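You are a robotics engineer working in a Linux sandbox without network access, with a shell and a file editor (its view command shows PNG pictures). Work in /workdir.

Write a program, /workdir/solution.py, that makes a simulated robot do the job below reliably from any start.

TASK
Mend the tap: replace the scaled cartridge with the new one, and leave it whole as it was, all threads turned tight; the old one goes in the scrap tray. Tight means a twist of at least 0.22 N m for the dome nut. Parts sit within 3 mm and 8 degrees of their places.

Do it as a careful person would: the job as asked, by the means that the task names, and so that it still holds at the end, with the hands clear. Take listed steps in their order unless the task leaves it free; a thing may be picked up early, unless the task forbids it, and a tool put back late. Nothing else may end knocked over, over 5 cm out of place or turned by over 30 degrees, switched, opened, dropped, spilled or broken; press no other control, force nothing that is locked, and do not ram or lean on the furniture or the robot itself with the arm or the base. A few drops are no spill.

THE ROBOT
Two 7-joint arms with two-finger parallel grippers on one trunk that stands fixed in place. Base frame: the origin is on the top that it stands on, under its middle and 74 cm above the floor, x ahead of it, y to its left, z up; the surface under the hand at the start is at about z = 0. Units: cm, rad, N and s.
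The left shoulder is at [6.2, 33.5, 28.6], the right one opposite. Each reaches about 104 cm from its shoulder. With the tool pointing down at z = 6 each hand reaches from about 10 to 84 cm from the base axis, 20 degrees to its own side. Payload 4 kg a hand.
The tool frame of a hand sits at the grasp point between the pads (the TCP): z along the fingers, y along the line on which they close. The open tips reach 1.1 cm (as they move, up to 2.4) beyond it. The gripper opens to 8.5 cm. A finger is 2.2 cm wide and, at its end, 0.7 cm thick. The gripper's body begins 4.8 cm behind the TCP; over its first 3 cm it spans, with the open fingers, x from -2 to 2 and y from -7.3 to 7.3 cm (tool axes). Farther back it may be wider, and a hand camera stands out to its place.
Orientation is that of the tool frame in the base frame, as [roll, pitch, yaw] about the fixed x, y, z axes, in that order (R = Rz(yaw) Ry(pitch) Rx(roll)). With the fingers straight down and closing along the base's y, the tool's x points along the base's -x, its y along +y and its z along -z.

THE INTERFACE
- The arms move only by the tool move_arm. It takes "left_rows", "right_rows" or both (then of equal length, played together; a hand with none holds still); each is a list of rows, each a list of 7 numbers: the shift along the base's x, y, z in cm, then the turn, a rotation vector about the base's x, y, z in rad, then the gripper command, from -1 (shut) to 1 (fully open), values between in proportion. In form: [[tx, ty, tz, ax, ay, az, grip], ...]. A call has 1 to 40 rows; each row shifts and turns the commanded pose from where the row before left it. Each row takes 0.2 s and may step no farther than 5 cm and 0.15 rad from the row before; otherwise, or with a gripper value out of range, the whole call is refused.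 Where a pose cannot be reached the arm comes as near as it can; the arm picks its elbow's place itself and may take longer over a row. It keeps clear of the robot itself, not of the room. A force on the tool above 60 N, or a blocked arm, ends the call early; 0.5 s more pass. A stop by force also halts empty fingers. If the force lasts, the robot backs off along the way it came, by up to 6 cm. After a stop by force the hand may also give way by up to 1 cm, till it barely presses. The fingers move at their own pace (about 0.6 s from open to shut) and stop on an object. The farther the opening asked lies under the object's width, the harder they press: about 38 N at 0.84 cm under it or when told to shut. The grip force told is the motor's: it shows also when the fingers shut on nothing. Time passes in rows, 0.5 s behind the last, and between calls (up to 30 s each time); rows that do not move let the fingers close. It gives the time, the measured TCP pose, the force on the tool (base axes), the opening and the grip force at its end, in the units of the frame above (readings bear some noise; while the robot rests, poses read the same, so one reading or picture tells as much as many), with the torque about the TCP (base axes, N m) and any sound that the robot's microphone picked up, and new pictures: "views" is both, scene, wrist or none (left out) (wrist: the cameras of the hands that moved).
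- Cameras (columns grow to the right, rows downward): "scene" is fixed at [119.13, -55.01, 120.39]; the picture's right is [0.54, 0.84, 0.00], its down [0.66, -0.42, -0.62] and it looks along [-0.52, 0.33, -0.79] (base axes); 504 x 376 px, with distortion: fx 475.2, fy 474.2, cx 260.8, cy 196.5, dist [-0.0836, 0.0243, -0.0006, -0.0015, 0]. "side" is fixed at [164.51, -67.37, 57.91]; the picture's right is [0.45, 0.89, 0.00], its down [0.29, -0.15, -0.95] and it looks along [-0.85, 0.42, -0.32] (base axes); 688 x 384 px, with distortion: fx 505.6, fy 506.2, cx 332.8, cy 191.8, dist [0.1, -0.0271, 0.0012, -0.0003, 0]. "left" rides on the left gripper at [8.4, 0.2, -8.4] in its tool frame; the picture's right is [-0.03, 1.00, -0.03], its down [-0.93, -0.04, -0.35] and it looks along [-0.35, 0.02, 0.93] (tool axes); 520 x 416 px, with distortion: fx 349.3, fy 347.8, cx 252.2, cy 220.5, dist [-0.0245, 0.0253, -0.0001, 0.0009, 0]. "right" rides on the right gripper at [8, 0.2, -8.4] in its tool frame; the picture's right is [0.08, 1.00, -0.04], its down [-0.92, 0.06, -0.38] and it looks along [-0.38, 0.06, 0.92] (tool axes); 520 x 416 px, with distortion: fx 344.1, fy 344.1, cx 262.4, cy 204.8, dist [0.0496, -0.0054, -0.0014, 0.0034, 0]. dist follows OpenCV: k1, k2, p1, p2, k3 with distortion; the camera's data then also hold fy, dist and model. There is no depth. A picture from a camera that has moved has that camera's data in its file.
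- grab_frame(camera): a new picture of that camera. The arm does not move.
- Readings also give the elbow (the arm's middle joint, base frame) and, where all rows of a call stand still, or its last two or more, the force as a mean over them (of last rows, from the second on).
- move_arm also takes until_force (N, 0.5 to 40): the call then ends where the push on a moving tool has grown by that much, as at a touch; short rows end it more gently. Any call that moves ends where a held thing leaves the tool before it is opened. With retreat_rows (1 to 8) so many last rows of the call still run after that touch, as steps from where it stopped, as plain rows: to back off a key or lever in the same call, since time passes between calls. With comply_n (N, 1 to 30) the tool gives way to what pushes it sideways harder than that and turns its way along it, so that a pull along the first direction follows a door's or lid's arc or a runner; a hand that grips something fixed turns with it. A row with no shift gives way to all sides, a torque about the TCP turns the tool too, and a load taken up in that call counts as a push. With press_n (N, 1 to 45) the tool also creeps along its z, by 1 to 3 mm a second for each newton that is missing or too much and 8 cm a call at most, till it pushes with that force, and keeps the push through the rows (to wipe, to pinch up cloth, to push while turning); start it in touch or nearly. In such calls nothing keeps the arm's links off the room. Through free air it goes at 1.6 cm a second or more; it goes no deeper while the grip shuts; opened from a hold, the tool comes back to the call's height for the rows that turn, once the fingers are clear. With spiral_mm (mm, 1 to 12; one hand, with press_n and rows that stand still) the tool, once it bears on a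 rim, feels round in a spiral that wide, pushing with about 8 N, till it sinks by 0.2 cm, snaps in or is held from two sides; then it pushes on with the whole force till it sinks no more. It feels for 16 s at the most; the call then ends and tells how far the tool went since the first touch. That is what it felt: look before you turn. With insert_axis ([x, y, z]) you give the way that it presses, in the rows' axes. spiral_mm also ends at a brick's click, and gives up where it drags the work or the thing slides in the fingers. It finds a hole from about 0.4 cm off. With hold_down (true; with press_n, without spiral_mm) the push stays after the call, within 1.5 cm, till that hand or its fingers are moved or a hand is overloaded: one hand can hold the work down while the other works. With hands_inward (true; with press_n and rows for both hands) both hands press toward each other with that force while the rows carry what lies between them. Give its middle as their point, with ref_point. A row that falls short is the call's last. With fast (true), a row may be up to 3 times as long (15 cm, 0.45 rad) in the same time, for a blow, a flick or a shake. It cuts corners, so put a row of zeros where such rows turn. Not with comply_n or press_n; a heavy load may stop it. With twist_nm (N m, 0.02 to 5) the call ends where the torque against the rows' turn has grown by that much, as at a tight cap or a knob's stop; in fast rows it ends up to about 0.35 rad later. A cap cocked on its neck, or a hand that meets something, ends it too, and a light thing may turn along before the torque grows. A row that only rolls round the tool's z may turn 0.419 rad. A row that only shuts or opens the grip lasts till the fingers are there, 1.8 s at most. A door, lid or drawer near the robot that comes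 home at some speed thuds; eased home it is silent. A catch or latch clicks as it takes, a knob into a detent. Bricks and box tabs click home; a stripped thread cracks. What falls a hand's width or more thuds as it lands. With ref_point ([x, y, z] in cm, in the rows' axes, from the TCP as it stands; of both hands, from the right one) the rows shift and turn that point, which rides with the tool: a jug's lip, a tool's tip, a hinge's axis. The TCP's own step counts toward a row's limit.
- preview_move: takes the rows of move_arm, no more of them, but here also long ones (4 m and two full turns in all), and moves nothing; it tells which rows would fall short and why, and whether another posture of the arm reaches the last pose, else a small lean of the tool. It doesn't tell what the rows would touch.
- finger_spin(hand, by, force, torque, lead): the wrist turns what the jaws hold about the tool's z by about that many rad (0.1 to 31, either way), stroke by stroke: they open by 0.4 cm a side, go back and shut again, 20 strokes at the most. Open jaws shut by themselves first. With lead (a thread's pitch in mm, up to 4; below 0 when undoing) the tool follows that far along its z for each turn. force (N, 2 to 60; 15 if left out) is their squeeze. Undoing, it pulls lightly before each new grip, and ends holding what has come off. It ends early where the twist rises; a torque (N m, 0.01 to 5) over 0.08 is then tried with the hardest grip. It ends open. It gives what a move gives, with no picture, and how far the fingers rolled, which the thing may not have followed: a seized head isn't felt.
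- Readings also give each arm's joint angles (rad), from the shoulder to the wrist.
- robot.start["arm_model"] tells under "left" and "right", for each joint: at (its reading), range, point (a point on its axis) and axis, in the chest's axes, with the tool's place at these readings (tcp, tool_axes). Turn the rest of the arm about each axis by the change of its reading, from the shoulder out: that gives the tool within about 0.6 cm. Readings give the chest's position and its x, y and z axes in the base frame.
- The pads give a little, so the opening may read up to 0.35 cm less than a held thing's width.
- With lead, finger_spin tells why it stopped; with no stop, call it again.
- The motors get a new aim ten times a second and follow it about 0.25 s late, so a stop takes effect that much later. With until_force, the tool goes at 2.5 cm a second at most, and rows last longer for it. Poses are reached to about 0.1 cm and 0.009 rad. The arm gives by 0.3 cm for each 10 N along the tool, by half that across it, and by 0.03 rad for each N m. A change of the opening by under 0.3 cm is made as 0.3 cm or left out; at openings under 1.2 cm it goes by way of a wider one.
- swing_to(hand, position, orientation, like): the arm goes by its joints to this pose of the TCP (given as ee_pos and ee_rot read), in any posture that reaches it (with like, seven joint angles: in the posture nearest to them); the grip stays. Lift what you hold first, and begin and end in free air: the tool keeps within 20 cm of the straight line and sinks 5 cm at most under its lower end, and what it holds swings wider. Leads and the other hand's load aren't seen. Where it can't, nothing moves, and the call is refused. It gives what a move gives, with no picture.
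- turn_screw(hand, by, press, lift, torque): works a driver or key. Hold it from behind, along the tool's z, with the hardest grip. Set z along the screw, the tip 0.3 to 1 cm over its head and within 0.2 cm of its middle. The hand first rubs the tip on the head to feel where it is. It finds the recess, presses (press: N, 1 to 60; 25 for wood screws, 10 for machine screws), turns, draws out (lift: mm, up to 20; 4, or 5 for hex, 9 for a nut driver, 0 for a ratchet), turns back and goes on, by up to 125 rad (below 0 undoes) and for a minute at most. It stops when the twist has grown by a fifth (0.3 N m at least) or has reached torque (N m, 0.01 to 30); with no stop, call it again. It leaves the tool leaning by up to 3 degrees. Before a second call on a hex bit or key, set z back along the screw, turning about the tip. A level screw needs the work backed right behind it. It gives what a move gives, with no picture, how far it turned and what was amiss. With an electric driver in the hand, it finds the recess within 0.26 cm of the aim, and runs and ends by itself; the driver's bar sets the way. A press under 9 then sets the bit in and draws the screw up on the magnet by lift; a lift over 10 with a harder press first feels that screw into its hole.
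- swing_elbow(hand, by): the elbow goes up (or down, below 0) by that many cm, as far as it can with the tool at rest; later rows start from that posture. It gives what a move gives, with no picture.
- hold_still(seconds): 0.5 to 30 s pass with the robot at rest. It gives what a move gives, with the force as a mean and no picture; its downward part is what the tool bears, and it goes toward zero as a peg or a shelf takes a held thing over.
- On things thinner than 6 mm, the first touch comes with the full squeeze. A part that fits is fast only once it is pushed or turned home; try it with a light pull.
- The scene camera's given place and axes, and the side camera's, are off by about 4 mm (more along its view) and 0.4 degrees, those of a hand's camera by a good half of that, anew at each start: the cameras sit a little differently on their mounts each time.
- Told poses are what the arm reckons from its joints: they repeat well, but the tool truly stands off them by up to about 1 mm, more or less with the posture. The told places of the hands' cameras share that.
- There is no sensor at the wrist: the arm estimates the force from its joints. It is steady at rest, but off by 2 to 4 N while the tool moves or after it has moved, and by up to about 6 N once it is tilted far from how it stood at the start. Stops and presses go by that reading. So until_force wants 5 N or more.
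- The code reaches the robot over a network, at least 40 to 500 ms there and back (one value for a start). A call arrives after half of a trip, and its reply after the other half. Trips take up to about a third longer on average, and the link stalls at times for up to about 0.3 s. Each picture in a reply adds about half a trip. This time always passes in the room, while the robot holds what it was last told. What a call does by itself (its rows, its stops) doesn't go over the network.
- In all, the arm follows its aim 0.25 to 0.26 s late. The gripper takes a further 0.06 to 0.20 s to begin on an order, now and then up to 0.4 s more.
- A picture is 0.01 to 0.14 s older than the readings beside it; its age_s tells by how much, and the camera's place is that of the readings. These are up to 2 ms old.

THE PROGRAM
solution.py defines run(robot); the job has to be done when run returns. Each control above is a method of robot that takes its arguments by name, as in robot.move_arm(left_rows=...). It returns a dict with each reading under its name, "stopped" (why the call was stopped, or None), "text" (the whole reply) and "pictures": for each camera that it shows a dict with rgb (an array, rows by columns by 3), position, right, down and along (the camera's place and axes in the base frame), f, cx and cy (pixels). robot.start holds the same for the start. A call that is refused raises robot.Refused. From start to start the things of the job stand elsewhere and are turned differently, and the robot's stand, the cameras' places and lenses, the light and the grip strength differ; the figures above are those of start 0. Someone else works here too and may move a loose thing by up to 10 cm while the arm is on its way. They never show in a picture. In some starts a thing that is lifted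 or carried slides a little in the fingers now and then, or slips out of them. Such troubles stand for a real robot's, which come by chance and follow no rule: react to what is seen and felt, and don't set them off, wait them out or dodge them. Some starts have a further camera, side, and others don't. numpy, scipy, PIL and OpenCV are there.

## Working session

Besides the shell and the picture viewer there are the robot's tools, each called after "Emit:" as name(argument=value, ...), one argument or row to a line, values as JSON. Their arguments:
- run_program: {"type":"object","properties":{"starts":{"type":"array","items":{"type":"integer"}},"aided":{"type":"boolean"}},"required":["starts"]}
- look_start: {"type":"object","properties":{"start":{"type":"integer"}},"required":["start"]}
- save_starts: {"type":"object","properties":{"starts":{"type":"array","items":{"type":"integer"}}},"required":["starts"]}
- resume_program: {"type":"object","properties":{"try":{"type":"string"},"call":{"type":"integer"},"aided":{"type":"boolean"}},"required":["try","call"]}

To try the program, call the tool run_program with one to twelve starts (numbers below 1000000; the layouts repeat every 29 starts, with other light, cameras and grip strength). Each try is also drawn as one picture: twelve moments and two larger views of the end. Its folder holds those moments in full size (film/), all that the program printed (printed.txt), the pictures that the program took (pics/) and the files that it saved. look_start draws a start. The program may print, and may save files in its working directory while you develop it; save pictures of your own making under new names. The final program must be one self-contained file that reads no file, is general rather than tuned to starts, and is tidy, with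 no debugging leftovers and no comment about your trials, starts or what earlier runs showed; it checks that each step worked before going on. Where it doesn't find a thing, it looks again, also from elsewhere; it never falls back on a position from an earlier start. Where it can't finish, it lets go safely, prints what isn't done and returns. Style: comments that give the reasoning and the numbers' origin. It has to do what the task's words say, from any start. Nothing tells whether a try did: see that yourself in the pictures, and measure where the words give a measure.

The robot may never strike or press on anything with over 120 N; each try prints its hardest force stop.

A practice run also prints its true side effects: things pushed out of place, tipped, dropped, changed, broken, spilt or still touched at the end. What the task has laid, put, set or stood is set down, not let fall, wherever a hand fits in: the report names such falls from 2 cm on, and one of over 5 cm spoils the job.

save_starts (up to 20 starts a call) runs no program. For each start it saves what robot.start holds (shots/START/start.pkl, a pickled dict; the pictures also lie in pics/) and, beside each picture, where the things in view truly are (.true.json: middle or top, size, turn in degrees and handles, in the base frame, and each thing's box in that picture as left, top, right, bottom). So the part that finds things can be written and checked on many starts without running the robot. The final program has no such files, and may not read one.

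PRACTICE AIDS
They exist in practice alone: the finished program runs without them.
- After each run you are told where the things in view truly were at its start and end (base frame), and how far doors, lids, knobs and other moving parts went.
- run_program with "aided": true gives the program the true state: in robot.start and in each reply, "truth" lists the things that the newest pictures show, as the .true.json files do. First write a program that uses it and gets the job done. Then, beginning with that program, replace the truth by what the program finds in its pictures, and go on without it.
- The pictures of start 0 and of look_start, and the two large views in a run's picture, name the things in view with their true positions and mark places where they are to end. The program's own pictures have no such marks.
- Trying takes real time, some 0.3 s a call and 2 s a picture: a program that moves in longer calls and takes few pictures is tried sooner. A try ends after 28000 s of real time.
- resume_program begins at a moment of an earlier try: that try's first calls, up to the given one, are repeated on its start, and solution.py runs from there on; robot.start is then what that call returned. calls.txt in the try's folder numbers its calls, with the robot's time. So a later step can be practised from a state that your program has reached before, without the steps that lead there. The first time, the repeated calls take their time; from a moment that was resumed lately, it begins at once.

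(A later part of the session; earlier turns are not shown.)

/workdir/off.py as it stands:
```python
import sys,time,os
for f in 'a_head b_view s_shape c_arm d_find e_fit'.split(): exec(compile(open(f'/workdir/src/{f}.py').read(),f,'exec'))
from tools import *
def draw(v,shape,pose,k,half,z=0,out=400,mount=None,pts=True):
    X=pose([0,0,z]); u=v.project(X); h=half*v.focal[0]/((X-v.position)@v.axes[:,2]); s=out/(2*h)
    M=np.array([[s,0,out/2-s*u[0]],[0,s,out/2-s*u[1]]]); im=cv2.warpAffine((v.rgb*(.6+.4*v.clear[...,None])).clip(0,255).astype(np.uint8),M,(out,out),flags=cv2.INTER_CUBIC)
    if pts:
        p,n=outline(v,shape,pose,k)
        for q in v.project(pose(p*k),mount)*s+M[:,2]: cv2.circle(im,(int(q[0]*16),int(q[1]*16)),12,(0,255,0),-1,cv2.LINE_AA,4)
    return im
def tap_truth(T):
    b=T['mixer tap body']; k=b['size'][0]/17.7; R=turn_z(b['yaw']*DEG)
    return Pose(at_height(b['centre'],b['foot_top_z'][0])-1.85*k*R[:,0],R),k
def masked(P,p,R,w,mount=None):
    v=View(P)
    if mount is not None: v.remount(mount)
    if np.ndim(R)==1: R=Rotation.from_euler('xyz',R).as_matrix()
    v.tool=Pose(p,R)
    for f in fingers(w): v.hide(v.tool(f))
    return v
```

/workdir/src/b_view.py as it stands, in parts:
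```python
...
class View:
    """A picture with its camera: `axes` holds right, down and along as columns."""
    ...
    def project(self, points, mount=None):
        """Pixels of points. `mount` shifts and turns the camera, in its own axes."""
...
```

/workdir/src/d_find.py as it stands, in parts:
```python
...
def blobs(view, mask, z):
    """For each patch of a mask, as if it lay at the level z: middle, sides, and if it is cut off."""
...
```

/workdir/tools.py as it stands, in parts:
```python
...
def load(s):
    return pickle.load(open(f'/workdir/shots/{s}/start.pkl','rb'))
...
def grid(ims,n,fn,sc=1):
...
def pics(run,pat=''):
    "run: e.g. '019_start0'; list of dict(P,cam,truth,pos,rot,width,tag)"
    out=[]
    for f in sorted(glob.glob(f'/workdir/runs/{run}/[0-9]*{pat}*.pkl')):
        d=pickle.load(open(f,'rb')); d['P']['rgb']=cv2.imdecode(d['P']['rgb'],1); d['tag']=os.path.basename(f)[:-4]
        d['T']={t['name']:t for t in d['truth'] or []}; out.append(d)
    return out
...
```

```bash
cd /workdir && cut -c1-220 runs/020_start8/log.txt | grep -v "^[0-9]* [0-9.]* .*remove_nut" | tail -90; ls runs/020_start8
```

```text
73 143.5 take/move/step l [54.01, 26.74, 15.34] roll -7.4 F [-0.6, 0.8, 2.1] T 0.12 w 6.67    
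74 146.8 feel/move/step l [53.98, 26.75, 12.15] roll -7.4 F [-0.9, 0.3, 2.2] T 0.1 w 6.67  {'until_force': 7}  
75 148.7 take/jaws/step l [53.98, 26.8, 12.2] roll -7.4 F [-1.1, 0.3, 4.6] T 0.07 w 5.15    
## undo 1 0.09
78 154.6 regrip_nut/jaws/step l [54.09, 26.73, 12.31] roll 112.7 F [-1.6, 0.5, 2.1] T 0.0 w 6.12    
79 155.6 regrip_nut/move/step l [53.95, 26.75, 12.19] roll 112.7 F [0.1, -0.8, 0.9] T -0.07 w 6.12    
81 159.8 regrip_nut/jaws/step l [54.01, 26.79, 12.24] roll -7.4 F [1.9, -1.4, 0.6] T -0.01 w 5.19    
## undo 2 0.03
84 165.7 regrip_nut/jaws/step l [54.07, 26.76, 12.28] roll 112.5 F [-0.7, -0.8, 1.0] T 0.08 w 6.04    
85 166.7 regrip_nut/move/step l [53.95, 26.75, 12.27] roll 112.5 F [0.4, -0.1, 1.2] T 0.02 w 6.04    
87 171.2 regrip_nut/jaws/step l [53.97, 26.8, 12.31] roll -7.4 F [0.8, -4.2, 1.8] T 0.04 w 5.15    
## undo 3 0.05
90 177.1 regrip_nut/jaws/step l [54.08, 26.7, 12.37] roll 113.0 F [-2.3, 0.4, 1.0] T 0.05 w 6.12    
91 178.0 regrip_nut/move/step l [53.99, 26.77, 12.36] roll 113.0 F [0.1, -1.0, 1.5] T -0.05 w 6.12    
93 182.5 regrip_nut/jaws/step l [53.99, 26.78, 12.33] roll -7.2 F [-2.8, -2.9, 4.3] T 0.02 w 5.15    
## undo 4 0.01
96 188.4 regrip_nut/jaws/step l [54.08, 26.74, 12.35] roll 112.7 F [-0.8, 1.6, 0.9] T -0.09 w 6.12    
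97 189.3 regrip_nut/move/step l [53.91, 26.73, 12.38] roll 112.7 F [0.6, 0.7, 0.4] T -0.13 w 6.12    
99 193.7 regrip_nut/jaws/step l [53.98, 26.77, 12.36] roll -7.4 F [-0.2, -0.8, 0.6] T 0.15 w 5.19    
## undo 5 0.07
102 199.7 regrip_nut/jaws/step l [54.08, 26.72, 12.44] roll 113.0 F [-2.0, 1.1, 0.6] T 0.21 w 6.08    
103 200.7 regrip_nut/move/step l [54.01, 26.79, 12.43] roll 113.0 F [-0.6, 0.2, 0.0] T 0.08 w 6.08    
105 205.2 regrip_nut/jaws/step l [54.02, 26.78, 12.49] roll -7.2 F [-1.4, 1.3, 4.0] T 0.09 w 5.15    
## undo 6 0.06
108 211.1 regrip_nut/jaws/step l [54.04, 26.75, 12.57] roll 113.0 F [-0.4, 1.1, -0.5] T 0.2 w 6.12    
109 212.0 regrip_nut/move/step l [53.98, 26.69, 12.45] roll 113.0 F [-0.9, 1.3, 1.7] T 0.09 w 6.12    
111 216.6 regrip_nut/jaws/step l [53.99, 26.78, 12.48] roll -7.2 F [-0.8, -0.3, 2.1] T -0.06 w 5.15    
## undo 7 0.08
114 222.5 regrip_nut/jaws/step l [54.07, 26.71, 12.55] roll 112.9 F [-0.2, 2.9, 1.2] T 0.05 w 6.12    
115 223.5 regrip_nut/move/step l [54.01, 26.8, 12.45] roll 112.9 F [0.6, 0.8, 1.6] T 0.12 w 6.12    
117 228.0 regrip_nut/jaws/step l [53.99, 26.81, 12.57] roll -7.1 F [-1.5, 0.0, 3.9] T 0.01 w 5.19    
## undo 8 0.06
120 233.9 regrip_nut/jaws/step l [54.07, 26.71, 12.64] roll 113.0 F [-1.0, 0.3, 0.2] T 0.28 w 6.04    
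121 234.8 regrip_nut/move/step l [53.98, 26.78, 12.54] roll 113.0 F [-0.7, -0.6, 2.3] T 0.0 w 6.04    
123 239.4 regrip_nut/jaws/step l [54.0, 26.76, 12.56] roll -7.1 F [-0.5, -0.7, 0.9] T 0.18 w 5.15    
## undo 9 0.47
127 248.3 rise/move/step l [53.99, 26.77, 20.67] roll 112.8 F [-1.9, 0.5, -1.5] T -0.16 w 5.15    
128 PIC 017_remove_nut-check_tap dome nut [54.0, 26.8, 19.8] y178.0 t0
## load dome nut 0.55 [0.01, 0.0, 2.57] [0.09, 0.01, -0.23] [-0.06, 0.04, -0.05]
## tap 0.4 [53.98, 26.75, -0.24] 177.93 moved [-0.0, 0.01, 0.0]
## parking dome nut [71.47, 31.75, 2.33] 5.28 [8.25]
129 252.6 set_down/travel/step l [53.98, 26.74, 20.65] roll -42.4 F [-1.0, 1.1, 0.2] T 0.13 w 5.15    
130 257.8 set_down/travel/swing l [54.46, 26.79, 20.64] roll -30.0 F [-1.8, 0.9, -0.6] T 0.01 w 5.15 [0.1, 0.8, -0.0, 1.1, -0.0, 1.6, 0.4]   
131 259.6 set_down/travel/swing l [60.51, 29.26, 20.7] roll -11.9 F [-1.0, 0.9, 0.5] T 0.18 w 5.15 [0.1, 0.9, 0.0, 0.8, -0.0, 1.7, 0.2]   
132 261.1 set_down/travel/swing l [71.52, 31.73, 20.61] roll -1.0 F [-1.3, -0.5, 1.3] T 0.08 w 5.15 [0.0, 0.9, 0.0, 0.7, -0.0, 1.5, 0.0]   
133 PIC 018_remove_nut-set_down dome nut [71.6, 31.8, 19.7] y64.0 t0
## load dome nut 0.59 [0.01, 0.0, 2.57] [0.07, -0.01, -0.26] [-0.26, -0.2, -0.03]
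134 264.7 set_down/move/step l [71.46, 31.74, 3.51] roll -1.0 F [-0.8, -0.7, 2.3] T 0.07 w 5.15    
135 267.5 feel/move/step l [71.51, 31.76, 2.12] roll -1.0 F [-1.2, -1.5, 2.1] T 0.18 w 5.15  {'until_force': 7}  
## setdown [0.04, 0.01, -0.21]
136 268.8 release/jaws/step l [71.52, 31.76, 2.12] roll -1.0 F [-1.2, -1.5, 1.8] T 0.19 w 6.79    
137 272.2 rise/move/step l [71.55, 31.76, 20.63] roll -1.0 F [-0.5, 0.0, 0.7] T 0.08 w 6.79    
138 274.0 over_tap/travel/step l [71.53, 31.73, 20.56] roll 59.6 F [-1.7, -0.2, 1.8] T -0.12 w 6.79    
139 276.0 over_tap/travel/swing l [64.07, 29.36, 20.69] roll 58.2 F [0.8, 0.8, 0.9] T 0.0 w 6.79 [0.1, 0.7, 0.0, 1.1, -0.0, 1.3, -1.1]   
140 278.0 over_tap/travel/swing l [53.94, 26.73, 20.75] roll 52.7 F [0.1, 0.5, 1.8] T 0.03 w 6.79 [0.1, 0.5, -0.0, 1.5, 0.0, 1.1, -1.0]   
141 PIC 019_remove_cartridge-take_from_tap-over_tap-check_tap dome nut [71.6, 31.7, 1.2] y64.0 t0
## tap 0.44 [54.01, 26.75, -0.24] 177.63 moved [0.03, -0.01, 0.0]
142 279.6 take/jaws/step l [53.97, 26.75, 20.7] roll 52.8 F [1.1, 1.2, 1.5] T 0.12 w 3.94    
143 280.8 take/move/step l [54.02, 26.77, 17.65] roll 52.7 F [-1.4, 0.7, 2.1] T -0.03 w 3.94    
144 284.6 feel/move/step l [54.05, 26.77, 13.89] roll 52.7 F [0.4, 0.6, 2.8] T 0.09 w 3.94  {'until_force': 7}  
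145 285.9 take/jaws/step l [54.04, 26.77, 13.9] roll 52.7 F [0.9, 1.1, 2.8] T 0.04 w 2.3    
146 292.1 remove_cartridge/pull_off/step l [54.03, 26.75, 19.2] roll 52.8 F [1.0, 1.2, 0.1] T 0.01 w 2.3    
147 293.1 rise/move/step l [53.93, 26.75, 20.7] roll 52.7 F [-0.2, -0.3, -0.6] T -0.12 w 2.3    
148 PIC 020_remove_cartridge-pull_off-check_tap body [51.9, 27.0, 5.4] y178.0 t0 | scaled cartridge [53.8, 26.8, 18.2] y178.0 t0
## load old cartridge 0.29 [-0.04, 0.0, 5.92] [0.13, 0.02, -0.0] [-0.3, 1.55, -0.06]
## tap 0.43 [53.76, 26.82, -0.24] 177.89 moved [-0.25, 0.08, 0.0]
149 295.9 let_tap_go/move/step r [49.08, 24.08, 7.1] roll -90.1 F [1.1, -3.9, -19.3] T 0.17 w 8.5    
150 297.6 let_tap_go/move/step r [45.5, 19.52, 13.67] roll -90.4 F [0.1, -0.5, -1.2] T 0.04 w 8.5    
151 300.7 let_tap_go/move/step r [45.5, 19.51, 36.4] roll -90.4 F [0.3, -0.3, -1.2] T 0.14 w 8.5    
152 303.7 rest/travel/step r [45.55, 19.58, 36.34] roll 41.0 F [-0.8, -0.1, -1.7] T 0.11 w 8.5    
153 306.9 rest/travel/swing r [56.84, -43.02, 40.04] roll -10.2 F [0.4, -0.1, 0.3] T 0.04 w 8.5 [-0.0, 0.2, -0.0, 1.5, 0.3, 1.1, -0.3]   
154 310.3 rest/travel/swing r [21.96, -60.69, 40.04] roll -60.1 F [0.7, -1.1, -0.8] T 0.1 w 8.5 [-0.8, 0.0, 0.3, 1.6, 0.0, 1.6, 0.0]   
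155 312.1 scrap_cartridge/travel/step l [54.03, 26.76, 20.68] roll -7.2 F [0.5, 0.5, 0.5] T 0.05 w 2.3    
156 314.5 scrap_cartridge/travel/swing l [40.21, 13.82, 20.7] roll -30.0 F [0.9, 1.2, 1.3] T 0.09 w 2.3 [0.5, 0.3, 0.0, 1.8, 0.0, 1.0, -0.0]   
157 316.4 scrap_cartridge/travel/swing l [24.29, 10.27, 20.62] roll -51.3 F [0.3, -0.9, -0.1] T 0.11 w 2.3 [0.9, 0.1, 0.0, 2.1, -0.0, 0.9, 0.0]   
158 PIC 021_scrap_cartridge body [51.6, 27.8, 5.4] y172.0 t0 | scaled cartridge [24.3, 10.4, 18.2] y73.0 t0
## tray [24.3, 10.28, 1.8] [array([23.59769821, 10.06234169,  1.56137151])]
159 317.7 set_down/travel/swing l [24.28, 10.29, 20.62] roll -51.2 F [-0.2, 0.3, 1.5] T 0.08 w 2.3 [0.9, 0.1, 0.0, 2.1, -0.0, 0.9, 0.0]   
160 PIC 022_scrap_cartridge-set_down scaled cartridge [24.3, 10.4, 18.2] y74.0 t0
## load old cartridge 0.51 [-0.04, 0.0, 5.92] [0.04, 0.01, -0.05] [-0.14, 0.79, 0.22]
161 320.7 set_down/move/step l [24.3, 10.22, 7.28] roll -51.2 F [0.0, -0.1, 1.1] T 0.12 w 2.3    
162 323.0 feel/move/step l [24.23, 10.29, 5.95] roll -51.2 F [-0.5, 0.3, 3.0] T -0.04 w 2.3  {'until_force': 7}  
## setdown [-0.07, 0.01, -0.13]
163 324.2 release/jaws/step l [24.24, 10.27, 5.94] roll -51.2 F [-0.3, -0.1, 2.7] T -0.06 w 3.86    
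164 326.9 rise/move/step l [24.28, 10.31, 20.73] roll -51.2 F [-0.1, 0.8, -1.6] T -0.01 w 3.86    
165 PIC 023_scrap_cartridge scaled cartridge [24.3, 10.4, 3.5] y74.0 t0 | scrap tray [23.7, 10.0, 0.9] y147.0 t0
166 329.4 find/travel/swing l [41.11, 5.37, 20.64] roll -38.7 F [-1.5, 1.3, 1.2] T -0.07 w 3.86 [0.7, 0.4, 0.0, 1.7, -0.0, 1.1, 0.0]   
167 331.8 find/travel/swing l [57.7, 8.0, 20.62] roll -25.9 F [-1.1, -0.2, 1.8] T 0.06 w 3.86 [0.4, 0.7, 0.0, 1.2, -0.0, 1.3, 0.0]   
168 334.2 find/travel/swing l [70.69, 17.55, 20.65] roll -13.5 F [-1.9, -2.2, 2.4] T -0.08 w 3.86 [0.2, 1.0, 0.0, 0.6, -0.0, 1.6, 0.0]   
169 PIC 024_fit_cartridge-fetch-find 
000_survey.pkl
001_survey.pkl
002_survey.pkl
003_survey.pkl
004_survey.pkl
005_survey.pkl
006_survey.pkl
007_measure_tap.pkl
008_measure_tap.pkl
009_measure_tap.pkl
010_measure_tap.pkl
011_measure_tap.pkl
012_measure_tap.pkl
013_remove_lever-take_from_tap-over_tap-check_tap.pkl
014_remove_lever-pull_off-check_tap.pkl
015_remove_lever-set_down.pkl
016_remove_nut-take_from_tap-over_tap-check_tap.pkl
017_remove_nut-check_tap.pkl
018_remove_nut-set_down.pkl
019_remove_cartridge-take_from_tap-over_tap-check_tap.pkl
020_remove_cartridge-pull_off-check_tap.pkl
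021_scrap_cartridge.pkl
022_scrap_cartridge-set_down.pkl
023_scrap_cartridge.pkl
024_fit_cartridge-fetch-find.pkl
calls.txt
film
film.png
log.txt
pics
printed.txt
solution.py
start.pkl
```

```bash
cd /workdir && cat > t1.py <<'E'
from off import *
d=pics('020_start8','fit_cart')[0]
v=masked(d['P'],d['pos'],d['rot'],d['width'])
print(d['T'].keys(), d['pos'])
b=(np.clip(v.blueness,0,1)*255).astype(np.uint8)
grid([d['P']['rgb'],b,(v.clear*255).astype(np.uint8)],3,'v/a.png')
print(list(blobs(v,v.blueness>0.45,2)))
E
python t1.py
```

```text
dict_keys(['mixer tap body', 'new cartridge', 'dome nut', 'tap lever', 'scaled cartridge', 'scrap tray', 'baby muslin', 'ironing board', 'mixer tap leaflet']) [70.69, 17.55, 20.65]
[(array([69.7088623 , 16.50904083,  2.        ]), [0.19918085634708405, 0.9493326544761658], np.False_), (array([69.67875671, 17.71098709,  2.        ]), [1.8009337186813354, 2.7380876541137695], np.False_)]
```

View /workdir/v/a.png

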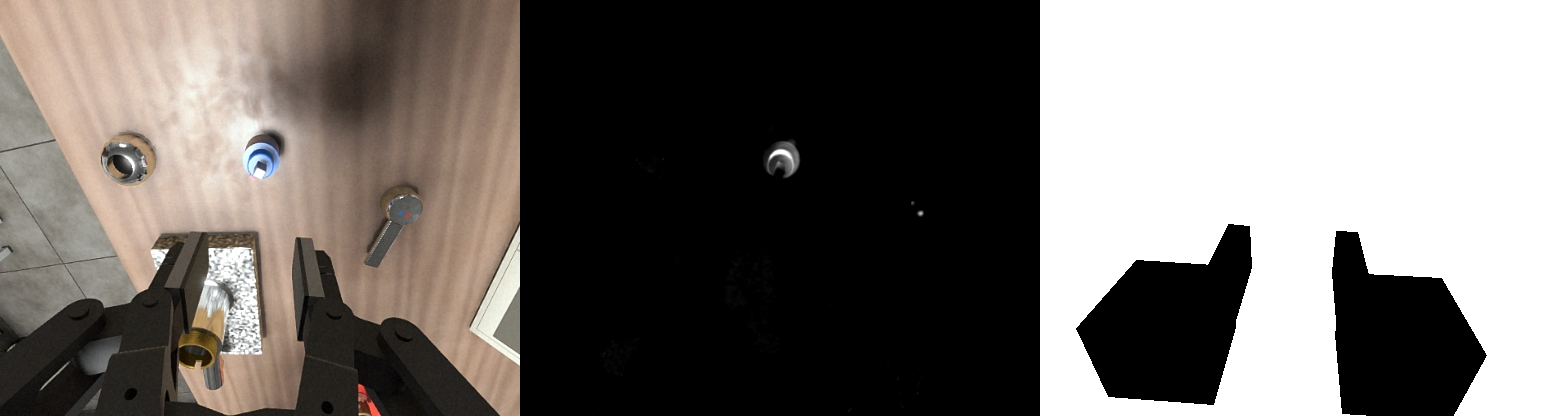

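```bash
cd /workdir && for s in 1 5; do cut -c1-330 runs/020_start$s/log.txt | tail -8; grep "## hold" runs/020_start$s/log.txt; echo; done; grep -n "hold_tap" runs/020_start0/log.txt | cut -c1-200; grep -n " r \[" runs/020_start5/log.txt | tail -14 | cut -c1-200
```

```text
37 71.7 measure_tap/travel/swing l [28.02, 3.07, 25.0] roll 56.2 F [-1.1, -0.8, 0.1] T -0.09 w 8.51 [0.9, 0.2, -0.0, 1.8, 0.0, 1.1, -1.9]   
38 PIC 012_measure_tap 
## measure [np.float64(0.43), np.float64(0.26)] [27.11, 0.73, -0.66] 71.62 107.92 [0.03, 0.27, -0.01] [0.34, -0.18, 0.21]
## hold (80, 0, np.float64(0.12222423868663554), [np.float64(8.73336838350274), np.float64(11.496839513379733), np.float64(6.548667907714844)])
39 74.2 hold_tap/travel/step r [22.01, -60.65, 39.97] roll -13.9 F [0.8, 1.2, 0.9] T -0.07 w 8.51    
40 76.7 hold_tap/travel/swing r [35.31, -48.53, 40.0] roll 26.8 F [-1.3, -1.1, 0.0] T -0.13 w 8.51 [-0.3, 0.1, -0.0, 1.4, 0.2, 1.7, 0.8]   
41 79.5 hold_tap/travel/swing r [41.07, -29.94, 40.0] roll 67.9 F [0.3, -0.4, -0.3] T -0.19 w 8.51 [0.4, 0.3, -0.0, 1.3, 0.4, 1.8, 0.8]   
42 REFUSED swing_to remove_lever/hold_tap/travel/swing it found no way there; nothing moved {'position': [35.22, -8.99, 40.0], 'like': [1.09, 0.41, -0.0, 1.27, 0.54, 1.92, 0.89]}
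## hold (80, 0, np.float64(0.12222423868663554), [np.float64(8.73336838350274), np.float64(11.496839513379733), np.float64(6.548667907714844)])

60 92.2 take/jaws/step l [63.89, 17.86, 15.07] roll -13.9 F [0.3, 1.4, 2.2] T 0.06 w 3.59    
61 96.8 remove_lever/pull_off/step l [63.92, 17.82, 18.97] roll -13.9 F [-1.2, 0.8, -0.4] T -0.2 w 3.59    ['heard: pop']
62 97.6 rise/move/step l [63.88, 17.81, 19.52] roll -13.9 F [-1.3, 1.3, 0.2] T -0.09 w 3.59    
63 PIC 014_remove_lever-pull_off-check_tap tap lever [61.2, 18.4, 18.3] y166.0 t0 | scaled cartridge [63.8, 17.8, 11.0] y166.0 t0
## load lever 0.56 [0.03, 0.0, 2.63] [-0.21, -0.01, 0.2] [0.21, 3.86, -1.5]
## tap 0.44 [63.92, 17.82, -0.1] 165.76 moved [0.01, 0.0, 0.0]
## parking lever [18.91, -2.15, 2.54] 3.95 [11.84000015258789]
64 REFUSED swing_to remove_lever/set_down/travel/swing it found no way there; nothing moved {'position': [42.85, -0.39, 19.49], 'like': [0.73, 0.54, 0.0, 1.5, -0.0, 1.1, -0.0]}
## hold (80, 0, np.float64(0.6640508963957786), [np.float64(15.728725669229277), np.float64(11.012559196652653), np.float64(9.515625)])

44:41 78.1 hold_tap/travel/step l [21.99, 60.69, 39.96] roll -58.4 F [-0.8, -0.6, 0.7] T 0.19 w 8.53    
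45:42 80.5 hold_tap/travel/swing l [40.63, 58.3, 40.0] roll -105.1 F [-1.6, 0.9, -0.1] T -0.14 w 8.53 [-0.3, 0.1, 0.0, 1.6, 0.4, 1.3, 2.1]   
46:43 83.2 hold_tap/travel/swing l [59.61, 31.84, 39.97] roll -169.6 F [0.8, 1.8, 2.0] T 0.08 w 8.53 [0.3, 0.2, -0.0, 1.7, 0.7, 0.9, 2.2]   
47:44 86.0 hold_tap/travel/swing l [46.88, -10.87, 32.97] roll 112.9 F [1.0, 1.3, 2.3] T -0.1 w 8.53 [1.0, 0.3, -0.0, 1.9, 1.2, 0.4, 2.1]   
48:45 89.2 hold_tap/move/step l [46.89, -10.85, 10.23] roll 113.1 F [0.5, 0.6, 4.1] T 0.16 w 8.53    
49:46 102.6 remove_lever/hold_tap/swing l [46.92, -10.81, 10.25] roll 112.6 F [-0.1, -0.7, 2.6] T 0.16 w 8.53 [1.0, 0.7, -0.0, 2.1, -0.6, -0.7, -2.5]   
50:47 105.1 hold_tap/move/step l [52.35, -14.06, 6.22] roll 112.6 F [-0.5, -0.2, 3.3] T 0.04 w 8.53    
43:40 61.5 hold_tap/travel/step r [21.98, -60.69, 40.0] roll -154.4 F [0.9, -0.9, -0.5] T -0.09 w 8.51    
44:41 63.6 hold_tap/travel/swing r [56.15, -34.58, 39.98] roll -120.7 F [-0.6, 0.3, -0.6] T -0.1 w 8.51 [-0.3, 0.2, 0.0, 1.4, -0.5, 1.2, -1.7]   
45:42 66.1 hold_tap/travel/swing r [59.1, 7.18, 33.02] roll -113.9 F [0.7, -0.6, -0.4] T 0.16 w 8.51 [0.4, 0.5, 0.0, 1.6, -1.1, 0.7, -1.6]   
46:43 69.1 hold_tap/move/step r [59.17, 7.09, 9.87] roll -113.9 F [-0.8, -0.2, 0.9] T -0.01 w 8.51    
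47:44 70.2 remove_lever/hold_tap/swing r [59.14, 7.13, 9.9] roll -113.8 F [-0.7, -1.6, -0.3] T 0.02 w 8.51 [0.4, 0.8, -0.0, 1.8, -1.9, 0.6, -0.6]   
48:45 72.4 hold_tap/move/step r [61.73, 12.88, 5.88] roll -113.8 F [-1.1, -0.3, -0.1] T -0.04 w 8.51    
49:46 75.0 feel/move/step r [61.71, 12.89, 4.45] roll -114.1 F [0.8, -0.2, 0.3] T 0.16 w 8.51  {'until_force': 7}  
51:47 76.2 remove_lever/hold_tap/step r [61.73, 12.96, 4.4] roll -114.0 F [-1.0, -2.1, 6.3] T 0.31 w 8.57    
52:48 77.3 remove_lever/hold_tap/step r [61.65, 13.09, 4.32] roll -114.4 F [-3.8, -2.5, 13.4] T 0.27 w 8.61    
53:49 78.4 remove_lever/hold_tap/step r [61.65, 13.09, 4.3] roll -114.5 F [-5.6, -4.8, 20.8] T 0.21 w 8.61    
54:50 79.6 remove_lever/hold_tap/step r [61.64, 13.08, 4.29] roll -114.7 F [-5.7, -4.5, 27.1] T 0.15 w 8.61    
55:51 80.5 remove_lever/hold_tap/step r [61.62, 13.07, 4.28] roll -115.0 F [-2.7, -1.7, 28.4] T 0.0 w 8.61    
56:52 81.3 remove_lever/hold_tap/step r [61.61, 13.07, 4.27] roll -115.1 F [-3.3, -2.5, 31.2] T 0.0 w 8.64    
57:53 82.0 remove_lever/hold_tap/step r [61.61, 13.06, 4.26] roll -115.2 F [-3.2, -1.3, 32.6] T -0.05 w 8.64    
```

```bash
cd /workdir && cat > t1.py <<'E'
from off import *
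ims=[]
for s in (1,5,0,17,7,2):
    ims.append(load(s)['pictures']['scene']['rgb'])
grid(ims,3,'v/a.png')
E
python t1.py
```

```text
(no output)
```

View /workdir/v/a.png

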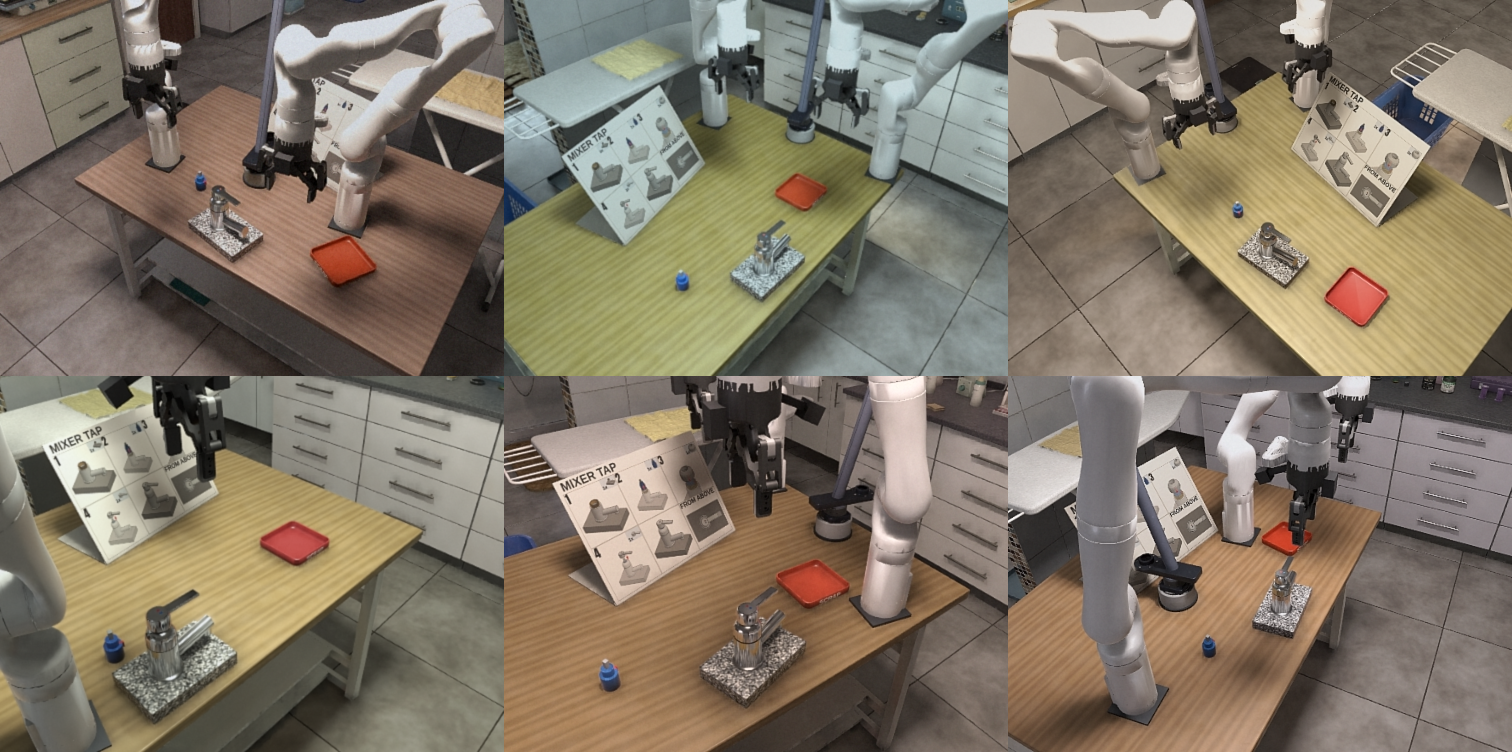

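```bash
cd /workdir && cat > t1.py <<'E'
from off import *
ims=[]
for s,c in ((1,'scene'),(5,'scene'),(0,'scene'),(0,'side'),(7,'scene'),(2,'scene')):
    P=load(s)['pictures'][c]; v=View(P); im=P['rgb'].copy()
    for z in range(0,101,10):
        u=v.project(np.array([0,0,z*1.])); cv2.circle(im,tuple(int(x) for x in u),2,(255,0,0),-1)
    for p in ((10,0,0),(0,10,0),(0,-10,0),(0,10,8),(0,-10,8)):
        u=v.project(np.array(p)*1.); cv2.circle(im,tuple(int(x) for x in u),2,(0,255,0),-1)
    u=v.project(np.array([0,0,20.])).astype(int)
    ims.append(cv2.getRectSubPix(im,(200,260),(float(u[0]),float(max(u[1],130)))))
grid(ims,6,'v/a.png',1.4)
E
python t1.py
```

```text
(no output)
```

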